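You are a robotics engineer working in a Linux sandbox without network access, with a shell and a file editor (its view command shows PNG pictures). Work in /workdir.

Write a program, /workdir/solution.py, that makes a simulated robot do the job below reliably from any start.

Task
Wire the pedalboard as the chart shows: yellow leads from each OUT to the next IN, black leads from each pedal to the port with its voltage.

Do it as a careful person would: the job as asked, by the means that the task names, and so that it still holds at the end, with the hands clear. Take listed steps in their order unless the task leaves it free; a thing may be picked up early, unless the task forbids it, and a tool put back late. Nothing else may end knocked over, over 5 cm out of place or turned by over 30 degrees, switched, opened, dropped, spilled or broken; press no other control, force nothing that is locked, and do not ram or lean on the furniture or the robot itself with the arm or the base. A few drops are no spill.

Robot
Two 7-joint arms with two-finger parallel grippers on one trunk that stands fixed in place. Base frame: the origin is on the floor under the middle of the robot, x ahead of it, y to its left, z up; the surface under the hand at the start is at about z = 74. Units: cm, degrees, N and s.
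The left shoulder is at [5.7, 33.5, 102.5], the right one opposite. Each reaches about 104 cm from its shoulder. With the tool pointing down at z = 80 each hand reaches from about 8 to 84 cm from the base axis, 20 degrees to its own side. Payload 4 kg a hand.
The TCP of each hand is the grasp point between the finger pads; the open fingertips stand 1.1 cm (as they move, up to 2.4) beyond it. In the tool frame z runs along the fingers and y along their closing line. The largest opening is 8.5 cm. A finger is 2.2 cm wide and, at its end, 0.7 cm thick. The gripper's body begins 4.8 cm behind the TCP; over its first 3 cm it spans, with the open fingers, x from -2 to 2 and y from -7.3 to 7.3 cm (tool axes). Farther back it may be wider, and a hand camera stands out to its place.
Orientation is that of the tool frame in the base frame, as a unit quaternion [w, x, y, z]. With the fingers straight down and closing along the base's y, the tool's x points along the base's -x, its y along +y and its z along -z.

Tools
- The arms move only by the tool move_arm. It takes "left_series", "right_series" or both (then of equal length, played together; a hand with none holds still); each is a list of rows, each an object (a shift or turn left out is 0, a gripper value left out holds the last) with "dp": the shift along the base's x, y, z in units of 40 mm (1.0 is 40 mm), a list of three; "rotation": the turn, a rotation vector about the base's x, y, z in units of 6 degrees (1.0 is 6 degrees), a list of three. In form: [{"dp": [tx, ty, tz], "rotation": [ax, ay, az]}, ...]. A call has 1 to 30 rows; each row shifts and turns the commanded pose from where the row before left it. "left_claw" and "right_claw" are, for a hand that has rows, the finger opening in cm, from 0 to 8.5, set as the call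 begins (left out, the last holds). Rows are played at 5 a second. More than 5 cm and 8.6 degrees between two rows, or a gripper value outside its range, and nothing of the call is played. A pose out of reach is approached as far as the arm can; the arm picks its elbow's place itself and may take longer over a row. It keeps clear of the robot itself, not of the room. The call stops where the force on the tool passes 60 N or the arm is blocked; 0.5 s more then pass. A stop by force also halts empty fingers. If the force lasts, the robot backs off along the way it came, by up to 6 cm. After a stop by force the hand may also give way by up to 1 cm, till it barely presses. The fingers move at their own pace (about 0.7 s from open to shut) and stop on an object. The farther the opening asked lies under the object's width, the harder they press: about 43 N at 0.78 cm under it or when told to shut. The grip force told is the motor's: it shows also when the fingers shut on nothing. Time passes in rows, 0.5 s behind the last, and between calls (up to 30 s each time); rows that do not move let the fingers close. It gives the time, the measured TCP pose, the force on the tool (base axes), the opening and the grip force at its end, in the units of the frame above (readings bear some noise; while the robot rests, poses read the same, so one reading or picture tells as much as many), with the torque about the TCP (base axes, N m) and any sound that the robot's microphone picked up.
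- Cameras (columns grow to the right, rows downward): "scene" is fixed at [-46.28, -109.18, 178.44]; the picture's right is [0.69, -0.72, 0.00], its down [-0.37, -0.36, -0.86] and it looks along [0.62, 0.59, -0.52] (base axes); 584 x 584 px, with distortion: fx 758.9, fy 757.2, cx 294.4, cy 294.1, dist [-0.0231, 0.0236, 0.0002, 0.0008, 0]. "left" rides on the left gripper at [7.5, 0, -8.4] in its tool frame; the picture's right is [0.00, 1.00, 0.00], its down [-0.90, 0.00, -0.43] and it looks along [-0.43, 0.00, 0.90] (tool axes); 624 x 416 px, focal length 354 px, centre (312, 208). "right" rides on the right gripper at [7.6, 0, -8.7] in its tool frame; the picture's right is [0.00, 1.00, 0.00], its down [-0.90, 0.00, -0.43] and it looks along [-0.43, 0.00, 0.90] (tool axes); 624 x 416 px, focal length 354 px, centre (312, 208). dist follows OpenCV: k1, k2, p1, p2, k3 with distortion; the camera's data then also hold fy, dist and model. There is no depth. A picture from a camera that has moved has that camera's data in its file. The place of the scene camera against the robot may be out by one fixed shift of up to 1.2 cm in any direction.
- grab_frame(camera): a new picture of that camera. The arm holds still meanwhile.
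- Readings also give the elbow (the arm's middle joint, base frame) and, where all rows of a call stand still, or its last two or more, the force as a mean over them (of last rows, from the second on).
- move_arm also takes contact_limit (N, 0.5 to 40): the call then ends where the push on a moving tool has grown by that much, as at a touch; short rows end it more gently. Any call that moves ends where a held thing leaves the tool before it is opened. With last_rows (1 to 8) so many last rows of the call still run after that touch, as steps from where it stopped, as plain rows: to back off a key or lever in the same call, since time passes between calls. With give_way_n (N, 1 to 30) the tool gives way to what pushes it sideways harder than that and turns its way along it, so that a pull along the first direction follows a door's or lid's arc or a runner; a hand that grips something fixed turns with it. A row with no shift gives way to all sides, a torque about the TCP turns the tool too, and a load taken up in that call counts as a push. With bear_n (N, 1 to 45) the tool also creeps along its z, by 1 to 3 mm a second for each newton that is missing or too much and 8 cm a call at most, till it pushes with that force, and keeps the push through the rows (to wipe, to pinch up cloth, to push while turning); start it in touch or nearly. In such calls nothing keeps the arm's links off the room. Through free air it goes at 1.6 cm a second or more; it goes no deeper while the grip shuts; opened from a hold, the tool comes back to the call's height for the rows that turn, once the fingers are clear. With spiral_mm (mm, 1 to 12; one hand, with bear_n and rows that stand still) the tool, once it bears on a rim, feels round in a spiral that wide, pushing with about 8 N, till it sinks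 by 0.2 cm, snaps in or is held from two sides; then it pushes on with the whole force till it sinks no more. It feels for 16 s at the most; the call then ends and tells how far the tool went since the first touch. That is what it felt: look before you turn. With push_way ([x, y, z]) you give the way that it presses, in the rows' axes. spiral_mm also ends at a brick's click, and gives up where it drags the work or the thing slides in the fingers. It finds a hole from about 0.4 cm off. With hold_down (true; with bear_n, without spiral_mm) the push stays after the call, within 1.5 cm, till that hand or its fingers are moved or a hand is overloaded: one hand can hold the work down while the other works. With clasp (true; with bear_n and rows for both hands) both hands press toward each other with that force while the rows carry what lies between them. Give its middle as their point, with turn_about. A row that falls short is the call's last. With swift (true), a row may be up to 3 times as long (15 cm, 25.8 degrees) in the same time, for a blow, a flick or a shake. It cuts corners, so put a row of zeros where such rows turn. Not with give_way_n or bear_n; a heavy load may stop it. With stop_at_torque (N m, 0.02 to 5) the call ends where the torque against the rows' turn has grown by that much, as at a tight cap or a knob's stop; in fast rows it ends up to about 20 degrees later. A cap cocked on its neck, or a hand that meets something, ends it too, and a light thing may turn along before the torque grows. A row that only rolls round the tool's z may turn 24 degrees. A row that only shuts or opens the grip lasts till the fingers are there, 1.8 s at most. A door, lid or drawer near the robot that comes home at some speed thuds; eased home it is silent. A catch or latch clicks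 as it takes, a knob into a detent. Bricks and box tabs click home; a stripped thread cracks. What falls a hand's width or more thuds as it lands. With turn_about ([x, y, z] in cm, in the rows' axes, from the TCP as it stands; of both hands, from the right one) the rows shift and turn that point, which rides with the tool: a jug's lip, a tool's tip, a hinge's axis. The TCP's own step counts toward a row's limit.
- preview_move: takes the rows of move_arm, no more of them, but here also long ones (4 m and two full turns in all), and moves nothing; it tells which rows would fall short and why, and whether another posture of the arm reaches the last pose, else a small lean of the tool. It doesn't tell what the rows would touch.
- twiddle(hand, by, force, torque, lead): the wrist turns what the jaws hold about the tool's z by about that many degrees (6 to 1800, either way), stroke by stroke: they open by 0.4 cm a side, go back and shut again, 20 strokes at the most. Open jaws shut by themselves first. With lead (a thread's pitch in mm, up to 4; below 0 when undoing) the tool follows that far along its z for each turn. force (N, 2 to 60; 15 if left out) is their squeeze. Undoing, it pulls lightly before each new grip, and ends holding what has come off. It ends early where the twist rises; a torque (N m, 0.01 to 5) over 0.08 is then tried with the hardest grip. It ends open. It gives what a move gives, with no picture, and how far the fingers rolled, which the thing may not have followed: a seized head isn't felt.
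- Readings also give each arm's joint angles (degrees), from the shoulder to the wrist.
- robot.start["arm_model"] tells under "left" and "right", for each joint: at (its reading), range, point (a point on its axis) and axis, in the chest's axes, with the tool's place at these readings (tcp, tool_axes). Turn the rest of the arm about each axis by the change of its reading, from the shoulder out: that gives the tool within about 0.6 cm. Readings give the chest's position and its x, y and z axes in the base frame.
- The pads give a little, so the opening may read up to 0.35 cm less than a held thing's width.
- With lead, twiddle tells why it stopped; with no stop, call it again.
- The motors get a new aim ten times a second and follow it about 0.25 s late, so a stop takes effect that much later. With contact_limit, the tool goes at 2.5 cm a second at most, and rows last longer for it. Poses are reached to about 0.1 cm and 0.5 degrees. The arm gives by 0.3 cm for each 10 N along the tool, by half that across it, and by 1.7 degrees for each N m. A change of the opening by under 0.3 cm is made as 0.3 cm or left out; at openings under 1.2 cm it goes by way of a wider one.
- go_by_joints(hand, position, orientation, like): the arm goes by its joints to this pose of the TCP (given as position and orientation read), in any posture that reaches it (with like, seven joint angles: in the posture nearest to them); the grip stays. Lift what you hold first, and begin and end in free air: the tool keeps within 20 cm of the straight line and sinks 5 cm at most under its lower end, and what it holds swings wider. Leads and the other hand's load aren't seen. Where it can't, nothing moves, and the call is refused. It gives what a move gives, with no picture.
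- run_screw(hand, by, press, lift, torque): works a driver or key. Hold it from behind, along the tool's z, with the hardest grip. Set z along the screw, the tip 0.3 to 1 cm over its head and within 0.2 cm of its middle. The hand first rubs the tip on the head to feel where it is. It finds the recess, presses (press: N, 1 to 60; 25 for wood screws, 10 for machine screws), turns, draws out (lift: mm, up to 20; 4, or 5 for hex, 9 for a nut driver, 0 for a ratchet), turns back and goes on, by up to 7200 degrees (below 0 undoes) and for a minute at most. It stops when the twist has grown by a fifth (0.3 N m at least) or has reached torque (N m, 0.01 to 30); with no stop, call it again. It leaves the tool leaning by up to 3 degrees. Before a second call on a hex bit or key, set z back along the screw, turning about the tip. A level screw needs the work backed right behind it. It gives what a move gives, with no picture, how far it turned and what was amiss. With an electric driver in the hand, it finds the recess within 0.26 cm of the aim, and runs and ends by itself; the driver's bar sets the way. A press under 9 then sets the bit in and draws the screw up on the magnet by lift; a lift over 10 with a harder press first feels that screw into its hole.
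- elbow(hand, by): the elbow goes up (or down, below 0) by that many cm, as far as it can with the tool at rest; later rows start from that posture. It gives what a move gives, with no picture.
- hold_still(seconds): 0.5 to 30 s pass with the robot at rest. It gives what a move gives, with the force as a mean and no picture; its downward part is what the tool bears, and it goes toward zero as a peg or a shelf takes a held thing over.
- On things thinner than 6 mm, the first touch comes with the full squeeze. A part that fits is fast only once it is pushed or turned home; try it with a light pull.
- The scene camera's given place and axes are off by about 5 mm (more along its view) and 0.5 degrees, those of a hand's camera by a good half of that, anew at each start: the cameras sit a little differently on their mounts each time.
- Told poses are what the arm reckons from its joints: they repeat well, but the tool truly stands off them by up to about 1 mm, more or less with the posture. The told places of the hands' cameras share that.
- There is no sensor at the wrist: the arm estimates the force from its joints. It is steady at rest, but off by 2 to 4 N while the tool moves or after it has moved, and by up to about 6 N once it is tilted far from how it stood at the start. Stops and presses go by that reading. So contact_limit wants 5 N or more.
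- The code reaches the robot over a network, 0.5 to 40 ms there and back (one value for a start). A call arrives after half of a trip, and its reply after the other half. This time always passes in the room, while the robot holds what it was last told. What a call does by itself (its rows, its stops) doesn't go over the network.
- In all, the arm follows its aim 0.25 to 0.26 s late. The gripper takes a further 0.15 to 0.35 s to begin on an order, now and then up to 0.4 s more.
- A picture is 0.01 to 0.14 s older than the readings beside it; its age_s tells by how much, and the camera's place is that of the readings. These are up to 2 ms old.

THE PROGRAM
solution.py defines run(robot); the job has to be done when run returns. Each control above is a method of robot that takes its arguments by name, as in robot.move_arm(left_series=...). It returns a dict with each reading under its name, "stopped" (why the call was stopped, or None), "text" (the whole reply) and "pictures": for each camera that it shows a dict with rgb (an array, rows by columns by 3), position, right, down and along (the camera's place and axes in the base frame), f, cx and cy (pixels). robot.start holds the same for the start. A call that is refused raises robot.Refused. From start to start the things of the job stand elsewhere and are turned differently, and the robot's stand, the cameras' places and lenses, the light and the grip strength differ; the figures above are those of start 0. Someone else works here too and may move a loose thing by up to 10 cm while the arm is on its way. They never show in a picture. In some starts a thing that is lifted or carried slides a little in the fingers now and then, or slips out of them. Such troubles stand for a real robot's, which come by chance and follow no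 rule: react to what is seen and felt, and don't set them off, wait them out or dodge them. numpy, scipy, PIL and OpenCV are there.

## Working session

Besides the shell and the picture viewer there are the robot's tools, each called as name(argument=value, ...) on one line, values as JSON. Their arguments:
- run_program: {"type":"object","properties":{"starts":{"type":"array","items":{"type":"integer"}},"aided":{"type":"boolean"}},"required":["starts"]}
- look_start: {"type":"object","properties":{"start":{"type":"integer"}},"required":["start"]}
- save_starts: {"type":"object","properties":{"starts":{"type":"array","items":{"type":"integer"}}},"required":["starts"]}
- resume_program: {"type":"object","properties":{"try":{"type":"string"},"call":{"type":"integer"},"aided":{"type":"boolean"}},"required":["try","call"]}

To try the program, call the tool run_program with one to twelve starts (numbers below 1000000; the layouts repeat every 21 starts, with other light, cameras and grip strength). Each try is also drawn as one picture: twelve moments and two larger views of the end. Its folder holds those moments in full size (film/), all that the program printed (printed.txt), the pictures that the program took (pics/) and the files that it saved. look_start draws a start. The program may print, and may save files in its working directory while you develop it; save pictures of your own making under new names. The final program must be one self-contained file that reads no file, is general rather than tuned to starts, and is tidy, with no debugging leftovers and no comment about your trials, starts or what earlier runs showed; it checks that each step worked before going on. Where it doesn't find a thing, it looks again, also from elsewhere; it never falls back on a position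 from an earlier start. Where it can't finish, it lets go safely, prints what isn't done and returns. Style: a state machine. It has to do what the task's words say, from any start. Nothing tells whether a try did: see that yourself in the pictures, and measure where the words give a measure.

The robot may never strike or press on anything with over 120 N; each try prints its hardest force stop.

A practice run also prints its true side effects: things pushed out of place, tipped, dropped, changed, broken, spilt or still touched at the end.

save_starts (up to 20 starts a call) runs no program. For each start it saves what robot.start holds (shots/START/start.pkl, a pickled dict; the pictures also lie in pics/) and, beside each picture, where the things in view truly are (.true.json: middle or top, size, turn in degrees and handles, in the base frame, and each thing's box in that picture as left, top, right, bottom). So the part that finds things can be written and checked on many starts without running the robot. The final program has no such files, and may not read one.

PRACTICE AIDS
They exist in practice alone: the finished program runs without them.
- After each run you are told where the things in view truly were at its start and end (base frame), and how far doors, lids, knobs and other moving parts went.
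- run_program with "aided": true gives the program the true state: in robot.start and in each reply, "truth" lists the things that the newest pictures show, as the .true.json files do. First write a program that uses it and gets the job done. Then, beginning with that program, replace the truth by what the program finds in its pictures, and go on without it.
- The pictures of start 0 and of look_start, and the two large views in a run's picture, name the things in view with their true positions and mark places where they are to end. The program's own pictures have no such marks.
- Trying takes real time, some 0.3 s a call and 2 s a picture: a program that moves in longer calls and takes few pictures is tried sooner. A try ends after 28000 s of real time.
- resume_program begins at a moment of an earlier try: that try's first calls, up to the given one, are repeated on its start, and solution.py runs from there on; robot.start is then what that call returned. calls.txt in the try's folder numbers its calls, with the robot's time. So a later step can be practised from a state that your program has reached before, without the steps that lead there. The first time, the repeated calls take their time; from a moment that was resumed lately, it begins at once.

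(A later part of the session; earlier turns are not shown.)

```bash
cd /workdir; cat src/e_leads.py
```

```text
# ---------------------------------------------------------------- the leads

BODY, RELIEF = 3.1, 1.0             # lengths of a plug's body and of the sleeve behind it


@dataclass(frozen=True)
class Kind:
    """A kind of lead."""
    name: str
    tip: float                      # length of the metal tip
    radius: float
    sleeve_radius: float
    cable_radius: float
    cable_length: float


PATCH = Kind("yellow", 3.0, 0.7, 0.48, 0.27, 28.5)
POWER = Kind("black", 0.9, 0.55, 0.38, 0.175, 32.8)
KINDS = (PATCH, POWER)


@dataclass(frozen=True, eq=False)
class Piece:
    """A short straight piece of a lead's cable; match tells how well it was seen."""
    kind: Kind
    middle: np.ndarray
    yaw: float
    pitch: float = 0.0
    match: float = 1.0
    socket: Socket = None           # the one that it is in

    EXTENT = (-1.6, 1.6)            # how far along it pictures are compared

    @property
    def radius(self):
        return self.kind.cable_radius

    @property
    def cylinders(self):
        """Radius, back and front of each coloured part."""
        return [(self.radius, -9.0, 9.0)]

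    @cached_property
    def axis(self):
        return heading(self.yaw, self.pitch)

    def at(self, ahead):
        return self.middle + np.multiply.outer(ahead, self.axis)

    def surroundings(self, step):
        """Distances along and across it at which pictures are compared."""
        width = self.radius + 0.6
        return [values.ravel() for values in np.meshgrid(np.arange(*self.EXTENT, step),
                                                         np.linspace(-width, width, round(2 * width / step) + 1))]

    def render(self, eye, rays, blur):
        """How much of each ray from an eye it covers."""
        offset, slope = eye - self.middle, rays @ self.axis
        sine = np.sqrt(np.maximum(1 - slope ** 2, 1e-4))
        aside = np.abs(rays @ np.cross(self.axis, offset)) / sine
        along = (offset @ self.axis - (rays @ offset) * slope) / sine ** 2
        depth = -np.inf
        for radius, back, front in self.cylinders:
            bulge = np.sqrt(np.maximum(radius ** 2 - aside ** 2, 1e-4)) * np.abs(slope)
            depth = np.maximum(depth, np.minimum(radius - aside, np.minimum(front - along, along - back) * sine + bulge))
        return 0.5 + 0.5 * np.tanh(depth / blur)


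@dataclass(frozen=True, eq=False)
class Plug(Piece):
    """A plug, by the middle of its body."""

    EXTENT = (-3.3, 2.7)

    @classmethod
    def seated(cls, kind, socket, short=0.0, yaw=0.0):
        """A plug in a socket, so far short of home; one that is barely in droops."""
        pitch = np.interp(short, [1.2, 1.6, 1.9], [0.0, 1.5, 5.0])
        return cls(kind, socket.mouth - (BODY / 2 + short) * heading(yaw, pitch), yaw, pitch, socket=socket)

    @property
    def radius(self):
        return self.kind.radius

    @property
    def cylinders(self):
        return [(self.radius, -BODY / 2, BODY / 2), (self.kind.sleeve_radius - 0.04, -BODY / 2 - RELIEF / 2, 0.0),
                (self.kind.sleeve_radius - 0.11, -BODY / 2 - RELIEF, 0.0), (self.kind.cable_radius, -9.0, 0.0)]

    @property
    def tip(self):
        return self.at(BODY / 2 + self.kind.tip)

    @property
    def rear(self):
        return self.at(-BODY / 2 - RELIEF)


@dataclass(eq=False)
class Lead:
    """A cable's course, in steps of 1 cm from its first plug to its second; an unseen plug has no match."""
    kind: Kind
    plugs: list
    course: np.ndarray

    @property
    def sockets(self):
        return {plug.socket for plug in self.plugs} - {None}

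    @cached_property
    def beads(self):
        """Balls that make up the lead: rows of u, v, h and radius."""
        kind, cable = self.kind, np.vstack([self.course, (self.course[1:] + self.course[:-1]) / 2])
        parts = [(cable, kind.cable_radius)]
        for plug in self.plugs:
            parts += [(plug.at(np.linspace(-1.3, 1.3, 6)), kind.radius), (plug.at(np.array([-2.0])), kind.sleeve_radius),
                      (np.linspace(plug.at(1.8), plug.tip, 5), 0.3)]
        return np.vstack([np.insert(points, 3, radius, axis=1) for points, radius in parts])

    def far_plug(self, plug):
        return self.plugs[plug is self.plugs[0]]

    def pieces(self, plug):
        """What a hand might take to move a plug: pairs of a piece and how far it is behind that plug."""
        course = self.course if plug is self.plugs[0] else self.course[::-1]
        pieces = [(Piece(self.kind, course[step], bearing(course[step - 1] - course[step + 1])), step + BODY / 2 + RELIEF)
                  for step in range(2, len(course) - 2, 2)]
        far = self.far_plug(plug)
        return pieces + [(end, gap(end.middle, plug.middle)) for end in (plug, far) if end.match and not end.socket]


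# ---------------------------------------------------------------- seeing the leads

BLIND_COST = 0.8                    # for a cm of cable that a picture can't show


def likeness(model, seen, weight, across):
    """How well what is seen (last axis) correlates with a model; something along one flank is partly forgiven."""
    best = 0.0
    for flank, price in ((0.0, 0.0), (1.0, 0.07), (-1.0, 0.07)):
        share = weight * ((across * flank <= 0) | (model > 0.5))
        share = share / (share.sum(-1, keepdims=True) + 1e-6)
        a, b = (values - (share * values).sum(-1, keepdims=True) for values in (model, seen))
        spread = np.sqrt((share * a * a).sum(-1) * ((share * b * b).sum(-1) + 0.002) + 1e-9)
        best = np.maximum(best, (share * a * b).sum(-1) / spread - price)
    return best * ((weight * model).sum(-1) > 0.65 * model.sum())


class TopView:
    """A picture laid flat on the table, with maps of how much each spot looks like each kind of lead."""
    HEIGHT = 0.4

    def __init__(self, picture, board, middle, half_size, cell=0.1):
        self.picture, self.cell = picture, cell
        self.corner = np.array([middle[0] - half_size[0], middle[1] - half_size[1], self.HEIGHT])
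        self.points = grid(self.corner, cell * INWARD, cell * LEFTWARD, *(int(2 * half / cell) for half in half_size))
        rgb = picture.sample(picture.rgb, self.points) + 1.0
        hidden = np.zeros(rgb.shape[:2], np.uint8)
        for low, high in board.boxes:
            corners = self.flatten(np.array(list(itertools.product(*zip(low, high)))))
            cv2.fillConvexPoly(hidden, cv2.convexHull(self.cells(corners).round().astype(np.int32)), 1)
        valid = picture.shows(self.points) & (board.margin(self.points) > 0.3) & (hidden == 0)
        bare = np.where(valid[..., None], rgb, np.median(rgb[valid], axis=0) if valid.any() else 1.0)
        bare = cv2.resize(bare, None, fx=cell / 0.4, fy=cell / 0.4, interpolation=cv2.INTER_AREA)
        bare = cv2.medianBlur(np.clip(bare, 1, 255).astype(np.uint8), 15).astype(np.float32)
        red, _, blue = np.moveaxis(rgb / cv2.resize(cv2.blur(bare, (5, 5)), rgb.shape[1::-1]), -1, 0)
        self.valid = valid.astype(np.float32)
        self.maps = {PATCH: np.clip((red - blue) / np.maximum(red, 0.55) / 0.7, 0, 1) * self.valid,
                     POWER: np.clip((0.9 - np.maximum(red, blue)) / 0.6, 0, 1) * self.valid}

    def flatten(self, points, height=HEIGHT):
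        """Where the camera's rays through points reach a height."""
        eye = self.picture.eye
        return eye + (points - eye) * (eye[2] - np.asarray(height))[..., None] / np.maximum(eye[2] - points[..., 2:], 1.0)

    def cells(self, points):
        return ((points[..., :2] - self.corner[:2]) / self.cell)[..., ::-1]

    def read(self, image, points, outside=0.0):
        """A map's values at flat points, given in rows and columns."""
        return cv2.remap(image, self.cells(points).astype(np.float32), None, cv2.INTER_LINEAR,
                         borderMode=cv2.BORDER_CONSTANT, borderValue=outside)

    def search(self, guess, alongs, asides, turns):
        """The best match of a piece among its shifts and turns, taken to lie on the table."""
        along, across = guess.surroundings(0.2)
        model = replace(guess, middle=np.zeros(3), yaw=0.0, pitch=0.0).render(
            100 * UP, unit(np.stack([along, across, np.full_like(along, -100)], -1)), 0.15)
        ahead, aside, yaws = (values.ravel() for values in np.meshgrid(alongs, asides, guess.yaw + np.asarray(turns)))
        forward, sideways = heading(yaws), heading(yaws + 90.0)
        middles = self.flatten(guess.middle) + ahead[:, None] * forward + aside[:, None] * sideways
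        points = middles[:, None] + along[:, None] * forward[:, None] + across[:, None] * sideways[:, None]
        match = likeness(model, self.read(self.maps[guess.kind], points), self.read(self.valid, points), across)
        best = np.argmax(match - 0.01 * (ahead ** 2 + aside ** 2))
        return replace(guess, middle=self.flatten(middles[best], guess.radius), yaw=yaws[best], pitch=0.0, match=match[best])

    def plugs(self, kind):
        """What looks like loose plugs of a kind, best first."""
        thick = cv2.GaussianBlur(self.maps[kind], (0, 0), 0.4 / self.cell)
        peaks = (thick > 0.5) & (thick == cv2.dilate(thick, np.ones((int(1.2 / self.cell) | 1,) * 2, np.uint8)))
        found, kept = [], []
        for spot in self.points[peaks][np.argsort(-thick[peaks])[:40]]:
            if not any(gap(spot, self.flatten(plug.middle)) < 1.6 and plug.match > 0.92 for plug in found):
                plug = self.search(Plug(kind, spot, 0.0), np.arange(-1.2, 1.3, 0.4), (-0.3, 0.0, 0.3), range(-180, 180, 10))
                if plug.match > 0.6:
                    found.append(fit_piece(plug, [self], lying=True))
        for plug in sorted(found, key=lambda plug: -plug.match):
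            if plug.match > 0.7 and not any(overlap(plug, better) for better in kept):
                kept.append(plug)
        return kept

    def trace(self, plug):
        """Smooth ways along the cable from a plug: for each cm the places, bearings, costs and parents."""
        kind = plug.kind
        sight = np.maximum(self.maps[kind] / (0.7 if kind is PATCH else 0.55), 0.6 * self.maps[KINDS[kind is PATCH]])
        miss = np.where(self.valid, 3.0 * (1 - np.minimum(sight, 1)) ** 2, BLIND_COST).astype(np.float32)
        turns, asides = np.arange(-30.0, 31.0, 6.0), np.linspace(-0.6, 0.6, 7)
        places = self.flatten(plug.rear) + asides[:, None] * heading(plug.yaw + 90.0)
        steps = [(places, np.full(7, plug.yaw + 180.0), (asides / 0.4) ** 2, None)]
        for _ in range(int(kind.cable_length) + 8):
            places, bearings, costs, _ = steps[-1]
            bearings = bearings[:, None] + turns
            ahead = heading(bearings)
            costs = costs[:, None] + (turns / 22.0) ** 2 + sum(
                self.read(miss, places[:, None] + share * ahead, BLIND_COST) for share in (0.5, 1.0)) / 2
            places, bearings, costs = (places[:, None] + ahead).reshape(-1, 3), bearings.ravel(), costs.ravel()
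            order = np.argsort(costs)
            cells = np.floor(np.column_stack([places[order, :2] / 0.25, bearings[order] / 12.0])) @ [1e6, 1e3, 1.0]
            best = order[np.sort(np.unique(cells, return_index=True)[1])[:400]]
            steps.append((places[best], bearings[best], costs[best], best // len(turns)))
        return steps

    def course(self, steps, step, index, plugs):
        """The traced way that ends at a step's state, raised where it runs up to seated plugs."""
        points = []
        for places, _, _, parents in steps[step::-1]:
            points.append(places[index])
            index = index if parents is None else parents[index]
        rise = np.zeros(step + 1)
        for plug, away in zip(plugs, (np.arange(step + 1.0), np.arange(step, -1.0, -1))):
            rise = np.maximum(rise, bool(plug.socket) * np.cos(np.minimum(away, 16.0) * np.pi / 32) ** 2)
        radius = plugs[0].kind.cable_radius
        return self.flatten(np.array(points[::-1]), radius + rise * (SOCKET_H - radius))


def overlap(a, b):
    """Whether two plugs are the same thing seen twice."""
    return gap(a.at(np.array([-1.0, 0.0, 1.0]))[:, None], b.at(np.array([-1.0, 0.0, 1.0]))).min() < 0.8


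def fit_piece(guess, views, lying=False):
    """The piece's pose that best explains the views; a lying piece is taken to be flat on the table."""
    if lying:
        guess = replace(guess, middle=views[0].flatten(guess.middle, guess.radius), pitch=0.0)
    along, across = guess.surroundings(1.2 * views[0].cell)
    around = guess.at(along) + across[:, None] * heading(guess.yaw + 90.0)
    patches = [(view, unit(around - view.picture.eye), view.read(view.maps[guess.kind], view.flatten(around)[None])[0],
                view.read(view.valid, view.flatten(around)[None])[0]) for view in views]

    def pose(values):
        rise, pitch = (0.0, 0.0) if lying else values[4:]
        return replace(guess, middle=guess.middle + [values[1], values[2], rise], yaw=guess.yaw + 10 * values[3],
                       pitch=guess.pitch + 10 * pitch)

    def misfit(values):
        piece = pose(values)
        return np.concatenate([*(((1 + values[0]) * piece.render(view.picture.eye, rays, 1.4 * view.cell) - seen) * weight
                                 for view, rays, seen, weight in patches), 0.1 * values])

    fitted = pose(least_squares(misfit, np.zeros(4 if lying else 6), loss="cauchy", f_scale=0.3, max_nfev=12).x)
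    return replace(fitted, match=min(likeness(fitted.render(view.picture.eye, rays, 1.4 * view.cell), seen, weight, across)
                                     for view, rays, seen, weight in patches))


def plug_in(view, kind, socket):
    """How well a view shows a plug's rear end before a socket, and how far short of home that plug is."""
    points = grid(socket.mouth + 1.3 * LEFTWARD, -0.1 * INWARD, -0.1 * LEFTWARD, 80, 27)
    seen, shown = (view.read(image, view.flatten(points)) for image in (view.maps[kind], view.valid))
    points, seen = points[shown > 0.99], seen[shown > 0.99]
    rays, fits = unit(points - view.picture.eye), [(0.0, 0.0)]
    for short, yaw in itertools.product(np.arange(-0.3, kind.tip, 0.1), np.arange(-6.0, 6.1, 1.5)):
        plug = Plug.seated(kind, socket, short, yaw)
        near = np.abs(points[:, 0] - plug.at(-BODY / 2)[0]) < 1.5
        if near.sum() > 400:
            fits.append((likeness(plug.render(view.picture.eye, rays[near], 0.08), seen[near], np.ones(near.sum()),
                                  points[near, 1] - socket.v), short))
    return max(fits)


def triangulate(views, pieces):
    """A piece that was found flat in each of two views, at the height where both agree."""
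    heights = np.arange(pieces[0].radius, 7.0, 0.1)
    first, second = (view.flatten(piece.middle, heights) for view, piece in zip(views, pieces))
    best = np.abs((first - second) @ heading(pieces[1].yaw + 90.0)).argmin()
    return replace(pieces[1], middle=second[best])


def join(view, steps, start, end):
    """The cheapest traced way from one plug to another: its cost, step and state."""
    seated = bool(start.socket) + bool(end.socket)
    length, spread = start.kind.cable_length + 1.5 * seated, 1.2 + seated
    goal, best = view.flatten(end.rear), (np.inf, 0, 0)
    for step in range(int(length - 3 * spread), len(steps)):
        places, bearings, costs, _ = steps[step]
        offset = goal - places
        ahead = np.clip(offset @ end.axis, -0.5, 0.5)
        total = (costs + (gap(offset, ahead[:, None] * end.axis) / (0.5 if end.socket else 0.35)) ** 2
                 + (wrap(bearings - end.yaw) / 25.0) ** 2 + ((step + ahead - length) / spread) ** 2)
        best = min(best, (total.min(), step, total.argmin()))
    return best


def find_leads(views, kind, seated, partners):
    """The leads of a kind; seated lists its plugs that are in sockets, partners the sockets meant to share a lead."""
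    sightings = [(plug.match - 0.004 * gap(plug.middle, view.picture.eye), plug)
                 for view in views for plug in view.plugs(kind)]
    plugs = list(seated)
    for _, plug in sorted(sightings, key=lambda sighting: -sighting[0]):
        if len(plugs) < 9 and not any(overlap(plug, known) for known in plugs):
            plugs.append(plug)
    traces = {(plug, view): view.trace(plug) for plug in plugs for view in views if view.picture.shows(plug.rear)}

    def worth(plug):
        return 30.0 if plug.socket else 20.0 + 80.0 * (plug.match - 0.9)

    options = []
    for a, b in itertools.combinations(plugs, 2):
        ways = [(*join(view, steps, start, end), view, start, end)
                for (plug, view), steps in traces.items() for start, end in ((a, b), (b, a)) if plug is start]
        if ways:
            cost, step, index, view, start, end = min(ways, key=lambda way: way[0])
            cost -= worth(a) + worth(b) + 12.0 * ({a.socket, b.socket} in partners)
            options.append((cost, Lead(kind, [start, end], view.course(traces[start, view], step, index, [start, end]))))
    for (plug, view), steps in traces.items():
        step = int(kind.cable_length)
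        course = view.course(steps, step, 0, [plug])
        yaw = bearing(course[-1] - course[-3])
        unseen = Plug(kind, course[-1] + (RELIEF + BODY / 2) * heading(yaw), yaw, match=0.0)
        options.append((steps[step][2][0] + 6.0 - worth(plug), Lead(kind, [plug, unseen], course)))
    options = sorted((option for option in options if option[0] < 0), key=lambda option: option[0])[:30]
    best_cost, best = 0.0, []
    for chosen in itertools.chain.from_iterable(itertools.combinations(options, count) for count in (1, 2, 3)):
        used = [plug for _, lead in chosen for plug in lead.plugs]
        cost = sum(cost for cost, _ in chosen)
        if cost < best_cost and len(set(used)) == len(used):
            best_cost, best = cost, [lead for _, lead in chosen]
    return best
```

```bash
cd /workdir; cat src/f_plan.py
```

```text
# ---------------------------------------------------------------- holding and carrying

FINGERTIP, FINGER_HALF_WIDTH = 2.38, 1.1    # beyond the TCP with the fingers nearly shut; across their closing line
TABLE_GAP = 0.08                    # left under the fingertips
BITE = 0.65                         # the most that the fingertips reach past a piece's axis
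CARRY_H, LAY_H = 6.0, 1.5


def hand_gap(pose, opening, points):
    """How far points are from the hand and its camera."""
    local = (points - pose.place) @ pose.axes
    x, y, z = np.abs(local[:, 0]), np.abs(local[:, 1]), local[:, 2]
    half = opening / 2
    thickness = np.interp(z, [-7.8, -6.6, -2.0, -1.4], [3.75, 2.0, 2.0, FINGER_HALF_WIDTH])
    width = np.interp(z, [-10.0, -8.4, -6.6, -2.7, -1.4, FINGERTIP],
                      [3.75, 5.0, 6.3 + 0.12 * opening, half + 3.1, half + 1.4, half + 0.8])
    outside = np.linalg.norm(np.maximum([x - thickness, y - width, z - FINGERTIP], 0.0), axis=0)
    return np.minimum(outside, np.linalg.norm(local - CAMERA_PLACE, axis=1) - 3.2)


@dataclass(frozen=True, eq=False)
class Hold:
    """How a hand takes a piece: tilt is the hand's when the piece is level; a half turn puts the camera ahead of it."""
    hand: str
    piece: Piece
    tilt: float
    turn: float = 0.0
    roll: float = 0.0

    @property
    def opening(self):
        return max(2 * self.piece.radius + 0.9, 1.4)

    @cached_property
    def lean(self):
        pitch = -self.piece.pitch if self.turn else self.piece.pitch
        return Pose(np.zeros(3), self.piece.yaw + self.turn, self.tilt + pitch, self.roll)

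    @cached_property
    def bite(self):
        """How far the fingertips' middle can get past the piece's axis."""
        _, tilt, roll = np.abs(np.sin(np.radians(self.lean.angles)))
        lowest = FINGER_HALF_WIDTH * tilt + (self.opening / 2 + 0.75) * roll
        return min(self.piece.middle[2] - lowest - TABLE_GAP, BITE)

    @cached_property
    def pose(self):
        nip = self.piece.at(-0.15) + self.bite * replace(self.lean, tilt=0.0).axes[:, 2]
        return self.lean.shifted(nip - FINGERTIP * self.lean.axes[:, 2])

    def backed_off(self, distance):
        return self.pose.shifted(distance * (0.2 * UP - 0.8 * self.pose.axes[:, 2]))

    def riding(self, point, pose):
        """Where a point of the piece is with the hand at a pose."""
        return pose.place + pose.axes @ ((point - self.pose.place) @ self.pose.axes)

    def placing(self, point, place, lean):
        """The hand's pose, turned like lean, that has a point of the piece at a place."""
        return lean.shifted(place - self.riding(point, lean))

    def carrying(self, middle, yaw):
        """The hand's pose that has the piece level at a place."""
        return self.placing(self.piece.middle, middle, Pose(np.zeros(3), yaw + self.turn, self.tilt))


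@dataclass(frozen=True, eq=False)
class Move:
    """A piece taken and carried through stations (place, yaw): into a socket, or to be laid down at the last."""
    hold: Hold
    stations: list
    socket: Socket = None

    def taking(self, piece):
        return replace(self, hold=replace(self.hold, piece=piece))

    def looks(self, arms):
        """Two poses from which the hand sees the piece, the first from the side."""
        pose = self.hold.pose
        side = np.sign((arms.shoulder(self.hold.hand) - pose.place) @ pose.axes[:, 1]) * pose.axes[:, 1]
        return [self.hold.backed_off(13.0).shifted(7.0 * side), self.hold.backed_off(7.0)]

    def route(self):
        """The hand's poses from the lift on."""
        lift = self.hold.pose.shifted(max(CARRY_H - self.hold.piece.middle[2], 0.0) * UP)
        return [lift] * (not self.hold.piece.socket) + [self.hold.carrying(*station) for station in self.stations]

    def plugged(self, depth):
        """The hand's pose with the plug's tip so deep in the socket."""
        return self.hold.carrying(self.socket.mouth + (depth - self.hold.piece.kind.tip - BODY / 2) * INWARD, 0.0)

    def laid_down(self):
        return self.hold.carrying(lifted(self.stations[-1][0], LAY_H), self.stations[-1][1])


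def trail(tail, *places):
    """Where a stiff lead's far end comes to lie when its other end is drawn straight from place to place."""
    length = gap(tail, places[0])[..., None]
    for start, goal in zip(places, places[1:]):
        way, rod = unit(lifted(goal - start, 0.0) + 1e-6 * INWARD), unit(lifted(tail - start, 0.0))
        behind = -(rod * way).sum(-1, keepdims=True)
        angle = 2 * np.arctan(np.tan(np.arccos(np.clip(behind, -1, 1)) / 2) * np.exp(-gap(goal, start)[..., None] / length))
        tail = goal + length * (np.sin(angle) * unit(rod + behind * way) - np.cos(angle) * way)
    return tail


# ---------------------------------------------------------------- planning

@dataclass(frozen=True)
class Link:
    """Two sockets that one lead is to join."""
    kind: Kind
    left: Socket
    right: Socket

    def __str__(self):
        return f"{self.kind.name} lead between {self.left} and {self.right}"

    @property
    def sockets(self):
        return {self.left, self.right}

    @property
    def middle(self):
        return (self.left.v + self.right.v) / 2

    @property
    def span(self):
        return self.left.v - self.right.v

    @property
    def half_width(self):
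        """Of the part of the table that its loop will cover."""
        return max(self.span / 2 + 1.5, 5.5)

    def covers(self, lead):
        """Whether its loop would come to lie over a lead."""
        depth = BODY + RELIEF + min(2 * self.kind.cable_length / math.pi - self.span / 2, 13.0) + 1.5
        return bool(((lead.beads[:, 0] > -depth) & (np.abs(lead.beads[:, 1] - self.middle) < self.half_width)).any())


def list_links(sockets, chain):
    """The links in working order: the widest patch link, then from left to right, so that no loop traps a lead."""
    ends = [(PATCH, sockets[a, "OUT"], sockets[b, "IN"]) for a, b in zip(chain, chain[1:])]
    ends += [(POWER, sockets[pedal, "power"], sockets[SUPPLY, sockets[pedal, "power"].label]) for pedal in PEDALS]
    links = [Link(kind, *sorted(pair, key=lambda socket: -socket.v)) for kind, *pair in ends]
    first = max(links, key=lambda link: link.span * (link.kind is PATCH))
    return sorted(links, key=lambda link: (link is not first, -link.middle))


SEAT_TILTS = {12.0: 0.0, 20.0: 1.5, 28.0: 6.0}          # with their costs: a leaning hand has a shallow bite
RELAY_LEANS = [(tilt, 0.0) for tilt in (0.0, 12.0, -12.0, 24.0, -24.0, -34.0, -44.0)] + [(0.0, 12.0), (0.0, -12.0)]
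RELAY_COST = 10.0                   # of a move that seats nothing


class Planner:
    """Proposes moves for the leads as they were last seen; costs are in rough units of trouble."""

    def __init__(self, arms, board, leads, setbacks):
        self.arms, self.board, self.leads, self.setbacks = arms, board, leads, setbacks

    def moves(self, links, tidy):
        """Moves that bring on the first of the open links, best first; with tidy, other leads make way first."""
        link, shares = links[0], self.share_out(links)
        in_the_way = [(self.way_out(lead, links[:links.index(later)]), lead) for later, lead in shares.items()
                      if tidy and later is not link and not lead.sockets and link.covers(lead)]
        for (shift, limit), lead in sorted(in_the_way, key=lambda entry: abs(entry[0][0])):
            if shift:
                yield from self.ranked(self.parkings(lead, math.copysign(1.0, shift), limit), 5)
        if link in shares:
            lead = shares[link]
            plug, socket, side = self.next_plug(lead, link)
            yield from self.ranked([*self.seatings(lead, plug, socket, side), *self.stagings(lead, plug, socket, side)], 20)

    def ranked(self, options, count):
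        """The cheapest few moves that keep clear of the boxes and within reach."""
        moves = (move for cost, move in sorted(options, key=lambda option: option[0]) if cost < np.inf)
        return itertools.islice(filter(self.is_clear, moves), count)

    def path(self, move):
        end = move.plugged(move.hold.piece.kind.tip + 1.0) if move.socket else move.laid_down()
        return [*move.looks(self.arms), move.hold.pose, *move.route(), end]

    def is_clear(self, move):
        path = self.path(move)
        poses = (a.toward(b, share) for a, b in zip(path, path[1:]) for share in (0.0, 0.25, 0.5, 0.75, 1.0))
        return all(self.arms.within_reach(move.hold.hand, pose)
                   and hand_gap(pose, move.hold.opening, self.board.skin).min() > 0.3 for pose in poses)

    def share_out(self, links):
        """Which lead is to make each link: the one that is in it, else so that the leads move least."""
        shares = {link: lead for link in links for lead in self.leads if lead.sockets & link.sockets}

        def effort(link, lead):
            shift, _ = self.way_out(lead, links[:links.index(link)])
            return abs(shift) + RELAY_COST * bool(shift) + 0.005 * (lead.course[:, 1].mean() - link.middle) ** 2

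        for kind in KINDS:
            free = [lead for lead in self.leads if lead.kind is kind and not lead.sockets]
            wanting = [link for link in links if link.kind is kind and link not in shares][:len(free)]
            shares.update(zip(wanting, min(itertools.permutations(free, len(wanting)),
                                           key=lambda order: sum(map(effort, wanting, order)))))
        return shares

    def way_out(self, lead, links):
        """How far left a lead must go to be out from under the loops of some links, and past which v."""
        if not any(link.covers(lead) for link in links):
            return 0.0, None
        left = max(link.middle + link.half_width for link in links)
        right = min(link.middle - link.half_width for link in links)
        length, along = gap(*(plug.tip for plug in lead.plugs)), lead.beads[:, 1]
        ways = [(left - along.min(), left)] * bool(left + length < self.board.left + 1.0)
        ways += [(right - along.max(), right)] * bool(right - length > self.board.right - 1.0)
        return min(ways, key=lambda way: abs(way[0]), default=(0.0, None))

    @staticmethod
    def next_plug(lead, link):
        """The plug to seat next, its socket and the side that this is on; a first plug pulls its lead along."""
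        if lead.sockets:
            plug, side = next(plug for plug in lead.plugs if not plug.socket), 1.0 if link.right in lead.sockets else -1.0
        else:
            side = math.copysign(1.0, link.middle - lead.course[:, 1].mean())
            plug = max(lead.plugs, key=lambda plug: side * plug.middle[1])
        return plug, link.left if side > 0 else link.right, side

    def others(self, lead):
        return np.vstack([[99.0, 0.0, 0.0, 0.0], *(own.beads for own in self.leads if own is not lead)])

    def trouble(self, hold, lead, socket=None):
        """The cost of a hold: endless if it can't be taken, high if other cables are in the fingers' way."""
        if (not self.arms.within_reach(hold.hand, hold.pose) or self.board.margin(hold.piece.middle) < 0.8
                or hand_gap(hold.pose, hold.opening, self.board.skin).min() < 0.4):
            return np.inf
        beads = self.others(lead)
        room = min((hand_gap(pose, hold.opening, beads[:, :3]) - beads[:, 3]).min()
                   for pose in (hold.pose, hold.backed_off(2.0), hold.backed_off(4.0)))
        cost = np.interp(room, [-0.15, 0.1, 0.6], [40.0, 6.0, 0.0]) + np.interp(abs(hold.pose.yaw), [100, 170], [0, 6])
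        for failed in self.setbacks:
            alike = (failed.hold.hand, failed.hold.tilt) == (hold.hand, hold.tilt)
            cost += (6.0 + 2.0 * alike) * (gap(failed.hold.piece.middle, hold.piece.middle) < 2.5)
            cost += 2.0 * (alike and socket is not None and failed.socket == socket)
        return cost

    def crowding(self, lead, heads, tails):
        """The cost of laying a lead straight from each head to each tail."""
        beads, shares = self.others(lead), np.linspace(-0.05, 1.05, 23)
        points = heads[:, None] + shares[:, None] * (tails - heads)[:, None]
        room, nearest = cKDTree(beads[:, :2]).query(points[..., :2])
        weight = np.interp(shares, [0.05, 0.1, 0.9, 0.95], [4.0, 0.3, 0.3, 2.0]) + 1.0 * (beads[nearest, 3] > 0.5)
        cost = (weight * np.maximum(1.0 - room / 3.5, 0.0) ** 2).sum(1)
        for ends, weight in ((heads, 2.0), (tails, 1.0)):
            to_boxes = np.minimum(self.board.clearance(lifted(ends, 6.5)), self.board.clearance(lifted(ends, 14.0)) - 1.5)
            cost += weight * (np.maximum(7.0 - to_boxes, 0.0) + 2.0 * np.maximum(3.5 - self.board.margin(ends), 0.0))
        return cost

    def lanes(self):
        return np.arange(self.board.front + 3.0, -6.0, 1.5)

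    def strain(self, hand, tilt, socket):
        """The cost of working at a socket with a hand at a tilt; the arm needs reach to spare for rocking a plug."""
        slack = self.arms.slack(hand, socket.mouth + 2.0 * (UP - INWARD), heading(0.0, tilt - 90.0))
        return SEAT_TILTS[tilt] + np.interp(slack, [1.5, 2.5, 4.5], [20.0, 3.0, 0.0])

    def in_socket(self, plug, pull_out):
        """Moves that push a plug home that is part way in, or else pull it out and lay it down."""
        stations = [(plug.at(-plug.kind.tip - 1.0), 0.0), (np.array([-10.0, plug.middle[1], CARRY_H]), 0.0)]
        return self.ranked([(self.strain(hand, tilt, plug.socket),
                             Move(Hold(hand, plug, tilt), *((stations,) if pull_out else ([], plug.socket))))
                            for hand, tilt in itertools.product(HANDS, SEAT_TILTS)], 6)

    def seatings(self, lead, plug, socket, side):
        """Ways to carry a plug straight into its socket."""
        if not plug.match:
            return
        start, yaw = lifted(plug.middle, CARRY_H), wrap(plug.yaw, 90.0 * side)
        ready = socket.mouth - (BODY / 2 + plug.kind.tip + 1.5) * INWARD
        approach = [(lifted(ready, CARRY_H) - 1.5 * INWARD, 0.0), (ready, 0.0)]
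        way = side * (socket.v - start[1])
        routes = []
        if lead.sockets or way < 8.0:
            routes.append((0.0, [(np.array([-12.0, (start[1] + socket.v) / 2, CARRY_H]), yaw / 2)] + approach))
        else:
            for lane in self.lanes():
                stations = [(np.array([lane, v, CARRY_H]), 90.0 * side)
                            for v in (start[1] + side * min(way - 7.0, 10.0), socket.v - side * 7.0)] + approach
                tail = trail(lead.far_plug(plug).middle, start, *(place for place, _ in stations[:3]))
                head = np.array([-12.0, socket.v, 0.0])
                routes.append((0.3 * self.crowding(lead, head[None], tail[None])[0] + 0.1 * abs(lane + 14.0), stations))
        least = min(cost for cost, _ in routes)
        for hand, tilt in itertools.product(HANDS, SEAT_TILTS):
            hold = Hold(hand, replace(plug, yaw=yaw), tilt)
            trouble = self.trouble(hold, lead, socket) + self.strain(hand, tilt, socket)
            for cost, stations in routes:
                yield trouble + min(cost - least, 5.0), Move(hold, stations, socket)

    def stagings(self, lead, plug, socket, side):
        """Ways to lay a plug where one hand can take it and seat it."""
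        def shortfall(spots, yaws, _):
            reached = np.zeros(len(spots), bool)
            for hand, tilt in itertools.product(HANDS, list(SEAT_TILTS)[:2]):
                if self.strain(hand, tilt, socket) < 4.0:
                    reached |= self.arms.slack(hand, lifted(spots, 2.5), heading(yaws, tilt - 90.0)) > 4.0
            return RELAY_COST + ~reached * (10.0 + 0.5 * np.abs(spots[:, 1] - socket.v))

        return self.relays(lead, plug, side, shortfall)

    def parkings(self, lead, side, limit):
        """Ways to pull a lead by its outer end until all of it is on one side of a limit."""
        plug = max(lead.plugs, key=lambda plug: side * plug.middle[1])
        overhang = BODY / 2 + plug.kind.tip + 1.5
        return self.relays(lead, plug, side, lambda _, __, tails: 3.0 * np.maximum(side * (limit - tails[:, 1]) + overhang, 0))

    def relays(self, lead, plug, side, shortfall):
        """Ways to lay a plug down elsewhere, held by itself or its cable; shortfall rates the places."""
        along = np.arange(self.board.right + 3.0, self.board.left - 2.0, 1.5)
        spots = np.stack(np.meshgrid(self.lanes(), along, CARRY_H), -1).reshape(-1, 3)
        start, far = lifted(plug.middle, CARRY_H), lead.far_plug(plug)
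        shifts = spots - start
        shortcut = np.maximum(np.abs(shifts[:, 1:2]) - 12.0, 0.0) * np.sign(shifts[:, 1:2]) * LEFTWARD
        if far.socket:
            tails = np.tile([-10.0, far.socket.v + 3.0 * side, 0.0], (len(spots), 1))
            slack = lead.kind.cable_length - gap(spots, tails)
            costs = np.where((slack > 4.5) & (slack < 14.0), 0.5 * slack - 2.0, np.inf)
        else:
            tails = trail(far.middle, start, spots - shortcut, spots)
            costs = 0.6 * np.maximum(-side * shifts[:, 1], 0.0)
        yaws = wrap(bearing(spots - tails), 90.0 * side)
        costs = costs + shortfall(spots, yaws, tails) + self.crowding(lead, spots, tails) + 0.05 * gap(spots, start)
        costs[np.abs(yaws - 90.0 * side) > 60.0] = np.inf
        for piece, behind in lead.pieces(plug):
            flipped = behind > 0 and isinstance(piece, Plug)
            piece = replace(piece, yaw=wrap(piece.yaw, 90.0 * side * (-1 if flipped else 1)))
            straight = yaws if behind < 8.0 or far.socket else np.full(len(spots), 90.0 * side)
            facing, places = straight - 180.0 * side * flipped, spots - behind * heading(straight)
            inside = np.where((self.board.margin(places) > 1.5) & (gap(places, piece.middle) > 3.0), costs, np.inf)
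            for hand, half_turn, (tilt, roll) in itertools.product(HANDS, (0.0, 180.0), RELAY_LEANS):
                hold = Hold(hand, piece, tilt, -math.copysign(half_turn, piece.yaw), roll)
                trouble = self.trouble(hold, lead) if isinstance(piece, Plug) or not roll else np.inf
                if trouble < np.inf:
                    reached = self.arms.slack(hand, lifted(places, 3.0), heading(facing + hold.turn, tilt - 90.0)) > 2.5
                    best = np.where(reached, inside, np.inf).argmin()
                    stations = [(places[best] - shortcut[best], facing[best]), (places[best], facing[best])]
                    awkward = (0.06 * abs(tilt) + 0.3 * abs(roll)) * (1 + bool(behind)) + bool(half_turn) + 0.5 * behind
                    yield (inside[best] if reached[best] else np.inf) + trouble + awkward, Move(hold, stations)
```

```bash
cd /workdir; cat src/g_job.py; cat tmp/lg.py; cat tmp/mm.py
```

```text
# ---------------------------------------------------------------- the job

class State(Enum):
    POSTURE = auto()
    FIND_BOARD = auto()
    READ_SOCKETS = auto()
    READ_CHART = auto()
    SURVEY = auto()
    PLAN = auto()
    LOOK = auto()
    GRASP = auto()
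    CARRY = auto()
    ENTER = auto()
    SEAT = auto()
    LAY_DOWN = auto()
    LET_GO = auto()
    INSPECT = auto()
    FINISH = auto()
    DONE = auto()


MOVE_BUDGET = 70
TIDY_BUDGET = 9                     # moves for one link after which other leads are left where they lie
CARRY_PACE = 3.0
ARM_GIVE = 0.055                    # cm for each N of push
HOME_STRETCH = 1.4                  # over this last part of its way a socket holds a plug straight
HOME_WITHIN = 0.35


class Job:
    """The state machine: each state is a method that does one step, checks it and names the next state."""

    def __init__(self, robot):
        self.arms = Arms(robot)
        self.sockets = self.board = self.move = self.planner = None
        self.links = []
        self.plugged = {}           # for each socket with a plug in it, how far that is short of home
        self.doubtful = set()       # sockets to look at closely
        self.all_checked = False
        self.setbacks = []          # moves that failed
        self.pulled = []            # sockets whose plug was taken out again
        self.tried = []             # for each round of planning, the link that it served

    def run(self):
        state = State.POSTURE
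        while state is not State.DONE:
            state = self.step(state)

    def step(self, state):
        return getattr(self, state.name.lower())()

    @property
    def open_links(self):
        return [link for link in self.links if any(self.plugged.get(socket) != 0.0 for socket in link.sockets)]

    def kind_in(self, socket):
        return next(link.kind for link in self.links if socket in link.sockets)

    def plug_in(self, socket):
        return Plug.seated(self.kind_in(socket), socket, self.plugged[socket])

    def pictures_from(self, choices):
        """A picture by each hand from the first of its poses that it reaches."""
        paths = {}
        for hand, poses in choices.items():
            for pose in poses:
                if self.arms.within_reach(hand, pose):
                    paths[hand] = [pose]
                    break
        if paths and not self.arms.move(paths):
            for hand, path in paths.items():
                self.arms.move({hand: path})
        return [self.arms.picture(hand) for hand in paths]

    def set_back(self, state=State.LET_GO):
        self.setbacks.append(self.move)
        return state

    # ------------------------------------------------------------ getting to know the board

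    def posture(self):
        for hand in HANDS:
            self.arms.take_work_posture(hand)
        return State.FIND_BOARD

    def find_board(self):
        pictures = []
        for yaw in (0.0, 35.0, -30.0, 70.0):
            pictures += self.pictures_from({hand: [Pose(np.array([42.0, SIDE[hand] * 24.0, 38.0]), SIDE[hand] * yaw, 22.0)]
                                            for hand in HANDS})
            frame = rough_board(pictures)
            if frame:
                self.arms.frames = {hand: Frame(frame.origin + ROUGH_TABLE_Z * UP, frame.yaw) for hand in HANDS}
                return State.READ_SOCKETS
        return State.FINISH

    def read_sockets(self):
        """Look at the boxes' fronts from several sides, which also calibrates the cameras."""
        pictures = []
        for shift in (0.0, -6.0, 6.0):
            for v, yaw, tilt, distance in ((18, 0, 25, 32), (21, -35, 25, 25), (13, 0, 35, 24), (14, 35, 25, 25), (19, 0, 5, 28)):
                pictures += self.pictures_from({hand: [
                    viewpoint(np.array([0.0, SIDE[hand] * v + 2.0 + shift, SOCKET_H]), yaw, tilt + more / 2, distance + more)
                    for more in (0, 4, 8, 12)] for hand in HANDS})
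            calibrate(self.arms, pictures)
            self.sockets = name_sockets(calibrate(self.arms, pictures))
            if self.sockets:
                self.board = Board(self.sockets)
                return State.READ_CHART
        return State.FINISH

    def read_chart(self):
        for aside, distance in ((12.0, 48.0), (4.0, 55.0), (20.0, 44.0)):
            for picture in self.pictures_from({hand: [
                    viewpoint(np.array([25.0, self.board.middle + SIDE[hand] * aside, 12.0]), -SIDE[hand] * 10.0, 34.0,
                              distance + more, below=9.0) for more in (0, 10)] for hand in HANDS}):
                chain = chart_row(picture)
                if chain and chain[-1] == AMP:
                    self.links = list_links(self.sockets, chain)
                    return State.SURVEY
        return State.FINISH

    # ------------------------------------------------------------ seeing and deciding

    def survey(self):
        """Trace all leads from above, and from other places too while one is unclear."""
        pictures, views = [], []
        for shift in (0.0, 9.0, -12.0):
            new = self.pictures_from({hand: [Pose(np.array([u, self.board.middle + v + shift, 41.0]), 0.0, tilt)
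                                             for u, tilt in ((-25.0, 8.0), (-30.0, 12.0), (-36.0, 17.0), (-43.0, 22.0))]
                                      for hand, v in (("left", 19.0), ("right", -27.0))})
            pictures += new
            if not self.board.edges_known and not self.board.find_edges(pictures):
                continue
            views += [TopView(picture, self.board, (self.board.front / 2 + 4.0, picture.eye[1]),
                              (5.0 - self.board.front / 2, 47.0)) for picture in new]
            seated = [self.plug_in(socket) for socket in self.plugged]
            leads = [lead for kind in KINDS for lead in find_leads(
                views, kind, [plug for plug in seated if plug.kind is kind], [link.sockets for link in self.links])]
            self.planner = Planner(self.arms, self.board, leads, self.setbacks)
            if self.is_as_expected(leads):
                break
        return State.PLAN if views else State.FINISH

    def is_as_expected(self, leads):
        """Whether all leads were seen whole, and seated just where they were put."""
        expected = [link.sockets & set(self.plugged) for link in self.links]
        return (len(leads) == len(self.links) and all(plug.match for lead in leads for plug in lead.plugs)
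                and all(sockets in [lead.sockets for lead in leads] for sockets in expected))

    def crossed_links(self):
        """Links whose sockets were seen to hold plugs of two different leads."""
        whole = [lead for lead in self.planner.leads if all(plug.match for plug in lead.plugs)]
        return [link for link in self.links if sum(bool(lead.sockets & link.sockets) for lead in whole) == 2]

    def proposals(self):
        """Moves, the most urgent first: put right what is in the sockets, then bring on the open links."""
        for socket, short in self.plugged.items():
            if short:
                stuck = sum(move.hold.piece.socket == socket for move in self.setbacks) > 1 + 2 * self.pulled.count(socket)
                yield from self.planner.in_socket(self.plug_in(socket), pull_out=stuck)
        for link in self.crossed_links():
            socket = [socket for socket in self.plugged if socket in link.sockets][-1]
            if self.pulled.count(socket) < 2:
                yield from self.planner.in_socket(self.plug_in(socket), pull_out=True)
        links = self.open_links
        for first, link in enumerate(links):
            yield from self.planner.moves(links[first:], tidy=self.tried.count(link) <= TIDY_BUDGET)

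    def plan(self):
        """Take the first proposal that the arms can follow; when there is none, check every socket once more."""
        self.tried.append(next(iter(self.open_links), None))
        if len(self.tried) > MOVE_BUDGET:
            return State.FINISH
        for move in self.proposals():
            hand, idle = move.hold.hand, other(move.hold.hand)
            if self.arms.prepare({hand: self.planner.path(move), idle: [self.arms.rest(idle)]}):
                self.move, self.all_checked = move, False
                return State.LOOK
        if self.all_checked:
            return State.FINISH
        self.doubtful, self.all_checked = {socket for link in self.links for socket in link.sockets}, True
        return State.INSPECT

    # ------------------------------------------------------------ one move

    def look(self):
        """Measure a loose piece from two places; it may have been moved meanwhile."""
        hand, piece = self.move.hold.hand, self.move.hold.piece
        alongs = np.arange(-2.4, 2.5, 0.3) if isinstance(piece, Plug) else [0.0]
        views, sightings = [], []
        for index in range(2):
            paths = {hand: [self.move.taking(piece).looks(self.arms)[index]], other(hand): [self.arms.rest(other(hand))]}
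            if not self.arms.move(paths, **{hand + "_claw": self.move.hold.opening}):
                return self.set_back()
            if not piece.socket:
                views.append(TopView(self.arms.picture(hand), self.board, piece.middle, (9.0, 9.0), cell=0.06))
                piece = views[-1].search(piece, alongs, np.arange(-3.0, 3.1, 0.2), range(-24, 25, 8))
                sightings.append(piece)
                if piece.match < 0.65:
                    return self.set_back()
        if views:
            piece = fit_piece(triangulate(views, sightings), views)
            if piece.middle[2] < piece.radius + 0.3 and abs(piece.pitch) < 8.0:
                piece = fit_piece(piece, views[1:], lying=True)
        self.move = self.move.taking(piece)
        return State.GRASP if piece.match > 0.7 and self.planner.is_clear(self.move) else self.set_back()

    def grasp(self):
        """Lower the open fingers round the piece, feeling for the table, and shut them."""
        hold, arms = self.move.hold, self.arms
        if not arms.move({hold.hand: [hold.backed_off(3.5), hold.pose.shifted(1.6 * UP)]}, pace=2.0):
            return self.set_back()
        on_table = hold.bite < BITE
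        aim = hold.pose.shifted(-0.45 * on_table * UP)
        stopped = not arms.play({hold.hand: arms.rows(hold.hand, [aim], pace=0.2)}, contact_limit=6.0)
        height = arms.pose(hold.hand).place[2]
        if height > hold.pose.place[2] + 0.25:
            return self.set_back()
        if on_table:
            arms.nudge(hold.hand, (TABLE_GAP + (0.0 if stopped else height - aim.place[2])) * UP)
        arms.grip(hold.hand, 0.0)
        return State.CARRY if self.is_held() else self.set_back()

    def is_held(self):
        hold = self.move.hold
        return -0.25 < self.arms.opening(hold.hand) - 2 * hold.piece.radius < 0.2

    def carry(self):
        hand, piece = self.move.hold.hand, self.move.hold.piece
        if piece.socket and self.move.socket:
            return State.SEAT
        if piece.socket:
            self.pulled.append(piece.socket)
            self.doubtful.add(piece.socket)
        arrived = self.arms.move({hand: self.move.route()}, pace=1.0 if piece.socket else CARRY_PACE)
        if not self.is_held():
            return self.set_back()
        if not arrived:
            pose = self.arms.pose(hand)
            place = self.move.hold.riding(piece.middle, pose)
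            return self.put_back(place + min(-9.0 - place[0], 0.0) * INWARD, pose.yaw - self.move.hold.turn)
        return State.ENTER if self.move.socket else State.LAY_DOWN

    def put_back(self, place, yaw):
        """Give the move up and take what is held to a place where it can be laid down."""
        self.set_back()
        self.move = Move(self.move.hold, [(place, yaw)])
        self.arms.move({self.move.hold.hand: [self.move.hold.carrying(place, yaw)]}, pace=2.0)
        return State.LAY_DOWN

    def tip(self):
        """Where the held plug's tip is; its u is its depth in the socket."""
        return self.move.hold.riding(self.move.hold.piece.tip, self.arms.pose(self.move.hold.hand))

    def push(self, depth, force):
        """Push the plug to a depth against a force at most; False if that force stopped it."""
        way = depth + ARM_GIVE * force - self.tip()[0]
        return way < 0.0 or self.arms.nudge(self.move.hold.hand, way * INWARD, math.ceil(way / 0.3), contact_limit=force)

    def rock(self, sway, force):
        """Rock the plug about its tip while pushing, which frees one that is wedged."""
        hold, tip, pose = self.move.hold, self.tip(), self.arms.pose(self.move.hold.hand)
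        leans = [replace(pose, yaw=pose.yaw + 1.5 * aside, tilt=pose.tilt + sway * up)
                 for aside, up in ((0, -1), (1, -0.5), (1, 0.5), (0, 1), (-1, 0.5), (-1, -0.5), (0, -1), (0, 0))]
        self.arms.press(hold.hand, force, [hold.placing(hold.piece.tip, tip, lean) for lean in leans])

    def enter(self):
        """Bring the plug's tip into the socket's mouth, feeling round for it if the tip meets the rim."""
        move, arms = self.move, self.arms
        hand, depth = move.hold.hand, min(0.45, move.hold.piece.kind.tip - 0.8)
        self.doubtful.add(move.socket)
        arms.heard("snap")
        if arms.move({hand: [move.plugged(-0.6)]}, pace=0.6) and self.is_held():
            if self.push(depth, 7.0):
                return State.SEAT
            rim = self.tip()[0]
            arms.press(hand, 9.0, spiral_mm=4.5)
            if self.tip()[0] > min(rim + 0.15, 0.6):
                return State.SEAT
            arms.nudge(hand, -2.5 * INWARD, 4)
        return self.put_back(*move.stations[-3]) if self.is_held() else self.set_back()

    def seat(self):
        """Push until the plug snaps home: gently where it could wedge, and rocking it where it sticks."""
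        socket, home = self.move.socket, self.move.hold.piece.kind.tip
        straight = home - HOME_STRETCH
        self.doubtful.add(socket)
        for sway in (0.0, 2.5, 4.5, 6.5):
            if sway:
                self.rock(*((sway, 11.0) if self.tip()[0] < straight else (2.5, 18.0)))
            if self.tip()[0] < straight:
                self.push(straight, 14.0)
            if self.tip()[0] > straight - 0.1:
                self.push(home, 22.0)
            if self.arms.heard("snap"):
                self.plugged[socket] = 0.0
                return State.LET_GO
            if not self.is_held():
                break
        self.plugged[socket] = float(np.clip(home - self.tip()[0], HOME_WITHIN, home))
        return self.set_back()

    def lay_down(self):
        self.arms.move({self.move.hold.hand: [self.move.laid_down()]}, pace=1.5)
        return State.LET_GO

    def let_go(self):
        hold = self.move.hold
        if self.arms.opening(hold.hand) < hold.opening - 0.3:
            self.arms.grip(hold.hand, hold.opening - 0.1)
        pose = self.arms.pose(hold.hand)
        self.arms.move({hold.hand: [pose.shifted(3.0 * UP - 0.3 * INWARD), pose.shifted(9.0 * UP - 2.0 * INWARD)]}, pace=2.0)
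        if self.arms.heard("pop"):
            self.doubtful.update(self.plugged)
        return State.INSPECT if self.doubtful else State.SURVEY

    def inspect(self):
        """Look closely at a doubtful socket: is it empty, or how far is its plug in?"""
        socket = max(self.doubtful, key=lambda socket: socket.v)
        self.doubtful.remove(socket)
        hand = min(HANDS, key=lambda hand: self.planner.strain(hand, 20.0, socket)
                   + 0.02 * np.linalg.norm(self.arms.pose(hand).place - socket.mouth))
        for aside in (0.0, 6.0, -6.0):
            poses = [viewpoint(socket.mouth - 1.5 * INWARD, 0.0, tilt, 24.0, below=10.0).shifted(aside * LEFTWARD)
                     for tilt in (12.0, 20.0, 28.0, 36.0)]
            pose = next((pose for pose in poses if self.arms.within_reach(hand, pose)), poses[-1])
            self.arms.move({hand: [pose], other(hand): [self.arms.rest(other(hand))]})
            picture = self.arms.picture(hand)
            match, short = plug_in(TopView(picture, self.board, socket.mouth - 4.0 * INWARD, (7.0, 9.0), cell=0.06),
                                   self.kind_in(socket), socket)
            if match > 0.85:
                self.plugged[socket] = short if short > HOME_WITHIN else 0.0
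                break
            if match < 0.75 and any(abs(sighting.v - socket.v) < 0.4 for sighting in sight_sockets(picture)):
                self.plugged.pop(socket, None)
                break
        return State.INSPECT if self.doubtful else State.SURVEY

    def finish(self):
        self.arms.move({hand: [self.arms.rest(hand)] for hand in HANDS})
        if not self.links:
            print("Not done: the board, its sockets or the chart could not be read; nothing was wired.")
        for link in self.open_links:
            print(f"Not done: {link}.")
        for link in self.crossed_links() if self.planner else []:
            print(f"Not done: {link}; these sockets hold different leads.")
        return State.DONE


def run(robot):
    Job(robot).run()
import sys,re
# lg.py run [brief|ins|from-to move]
run=sys.argv[1]; mode=sys.argv[2] if len(sys.argv)>2 else 'brief'
L=open(f'/workdir/runs/{run}/log.txt').read().split('\n')
def clean(l,q=False):
    l=re.sub(r'"(left|right) joints allow[^"]*",? ?','',l).replace('[]','').replace('the commanded pose','cmd').replace('the force on the tool changed by as much as was asked','touch')
    l=re.sub(r'; cmd.*?(\[|$)',r' \1',l)
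    l=l.replace("'contact_limit'",'cl').replace("'bear_n'",'bear').replace('it sank and bears again, or is held from two sides','sank').replace(' move ',' ').replace('   #','#')
    return (l if q else re.sub(r' q\[[^]]*\]','',l))[:250].rstrip()
if mode=='brief':
    for i,l in enumerate(L):
        if l.startswith('MOVE'): print(clean(l).split(' (')[0].replace('turn0 ','').replace('turn-0 ','').replace('roll0 ','')+(' '+l[l.rfind('('):] if '-> lay' in l else ''))
        elif l.startswith(('Trace','TIME','NOTE')) or 'SETBACK' in l or 'ok=False' in l or 'REFUSED' in l or 'pop' in l or ('STOP' in l and 'contact_limit' not in l and 'bear_n' not in l): print('    ',clean(l)[:170])
elif mode=='ins':
    for l in L:
        if l.startswith('MOVE'): mv=l
        if l.startswith('   seen'): seen=l; first=True
        if 'bear_n' in l:
            if first: print(mv.split(' (')[0][:14],mv.split('-> ')[1].split(' (')[0],seen.split('(')[1]); first=False
            print('   ',clean(l)[:200])
else:
    a,b=(map(int,mode.split('-'))) if '-' in mode else (int(mode),)*2; on=False
    for l in L:
        if l.startswith('MOVE'): on=a<=int(l.split()[1])<=b
        if on and not(' -> ' in l and 'cpu' in l and 'SETBACK' not in l): print(clean(l,len(sys.argv)>3))
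import sys,pickle,cv2,numpy as np
# usage: mm.py cols scale run:idx,idx ...
cols=int(sys.argv[1]); sc=float(sys.argv[2]); ims=[]
for a in sys.argv[3:]:
    run,idx=a.split(':')
    for i in idx.split(','):
        d=pickle.load(open(f'runs/{run}/p{int(i):03d}.pkl','rb')); im=np.ascontiguousarray(d['rgb'][:,:,::-1])
        if d['cam']!='scene': im=cv2.rotate(im,cv2.ROTATE_180)
        else: im=cv2.resize(im[97:486],(624,416))
        im=cv2.resize(im,None,fx=sc,fy=sc,interpolation=cv2.INTER_CUBIC if sc>1 else cv2.INTER_AREA)
        cv2.putText(im,run.split('start')[-1]+':'+i+' '+d['cam'][0]+' '+str(d.get('tag','')),(5,18),0,.55,(255,0,255),2); ims.append(im)
while len(ims)%cols: ims.append(np.zeros_like(ims[0]))
cv2.imwrite('tmp/v.png',np.vstack([np.hstack(ims[i:i+cols]) for i in range(0,len(ims),cols)]))
```

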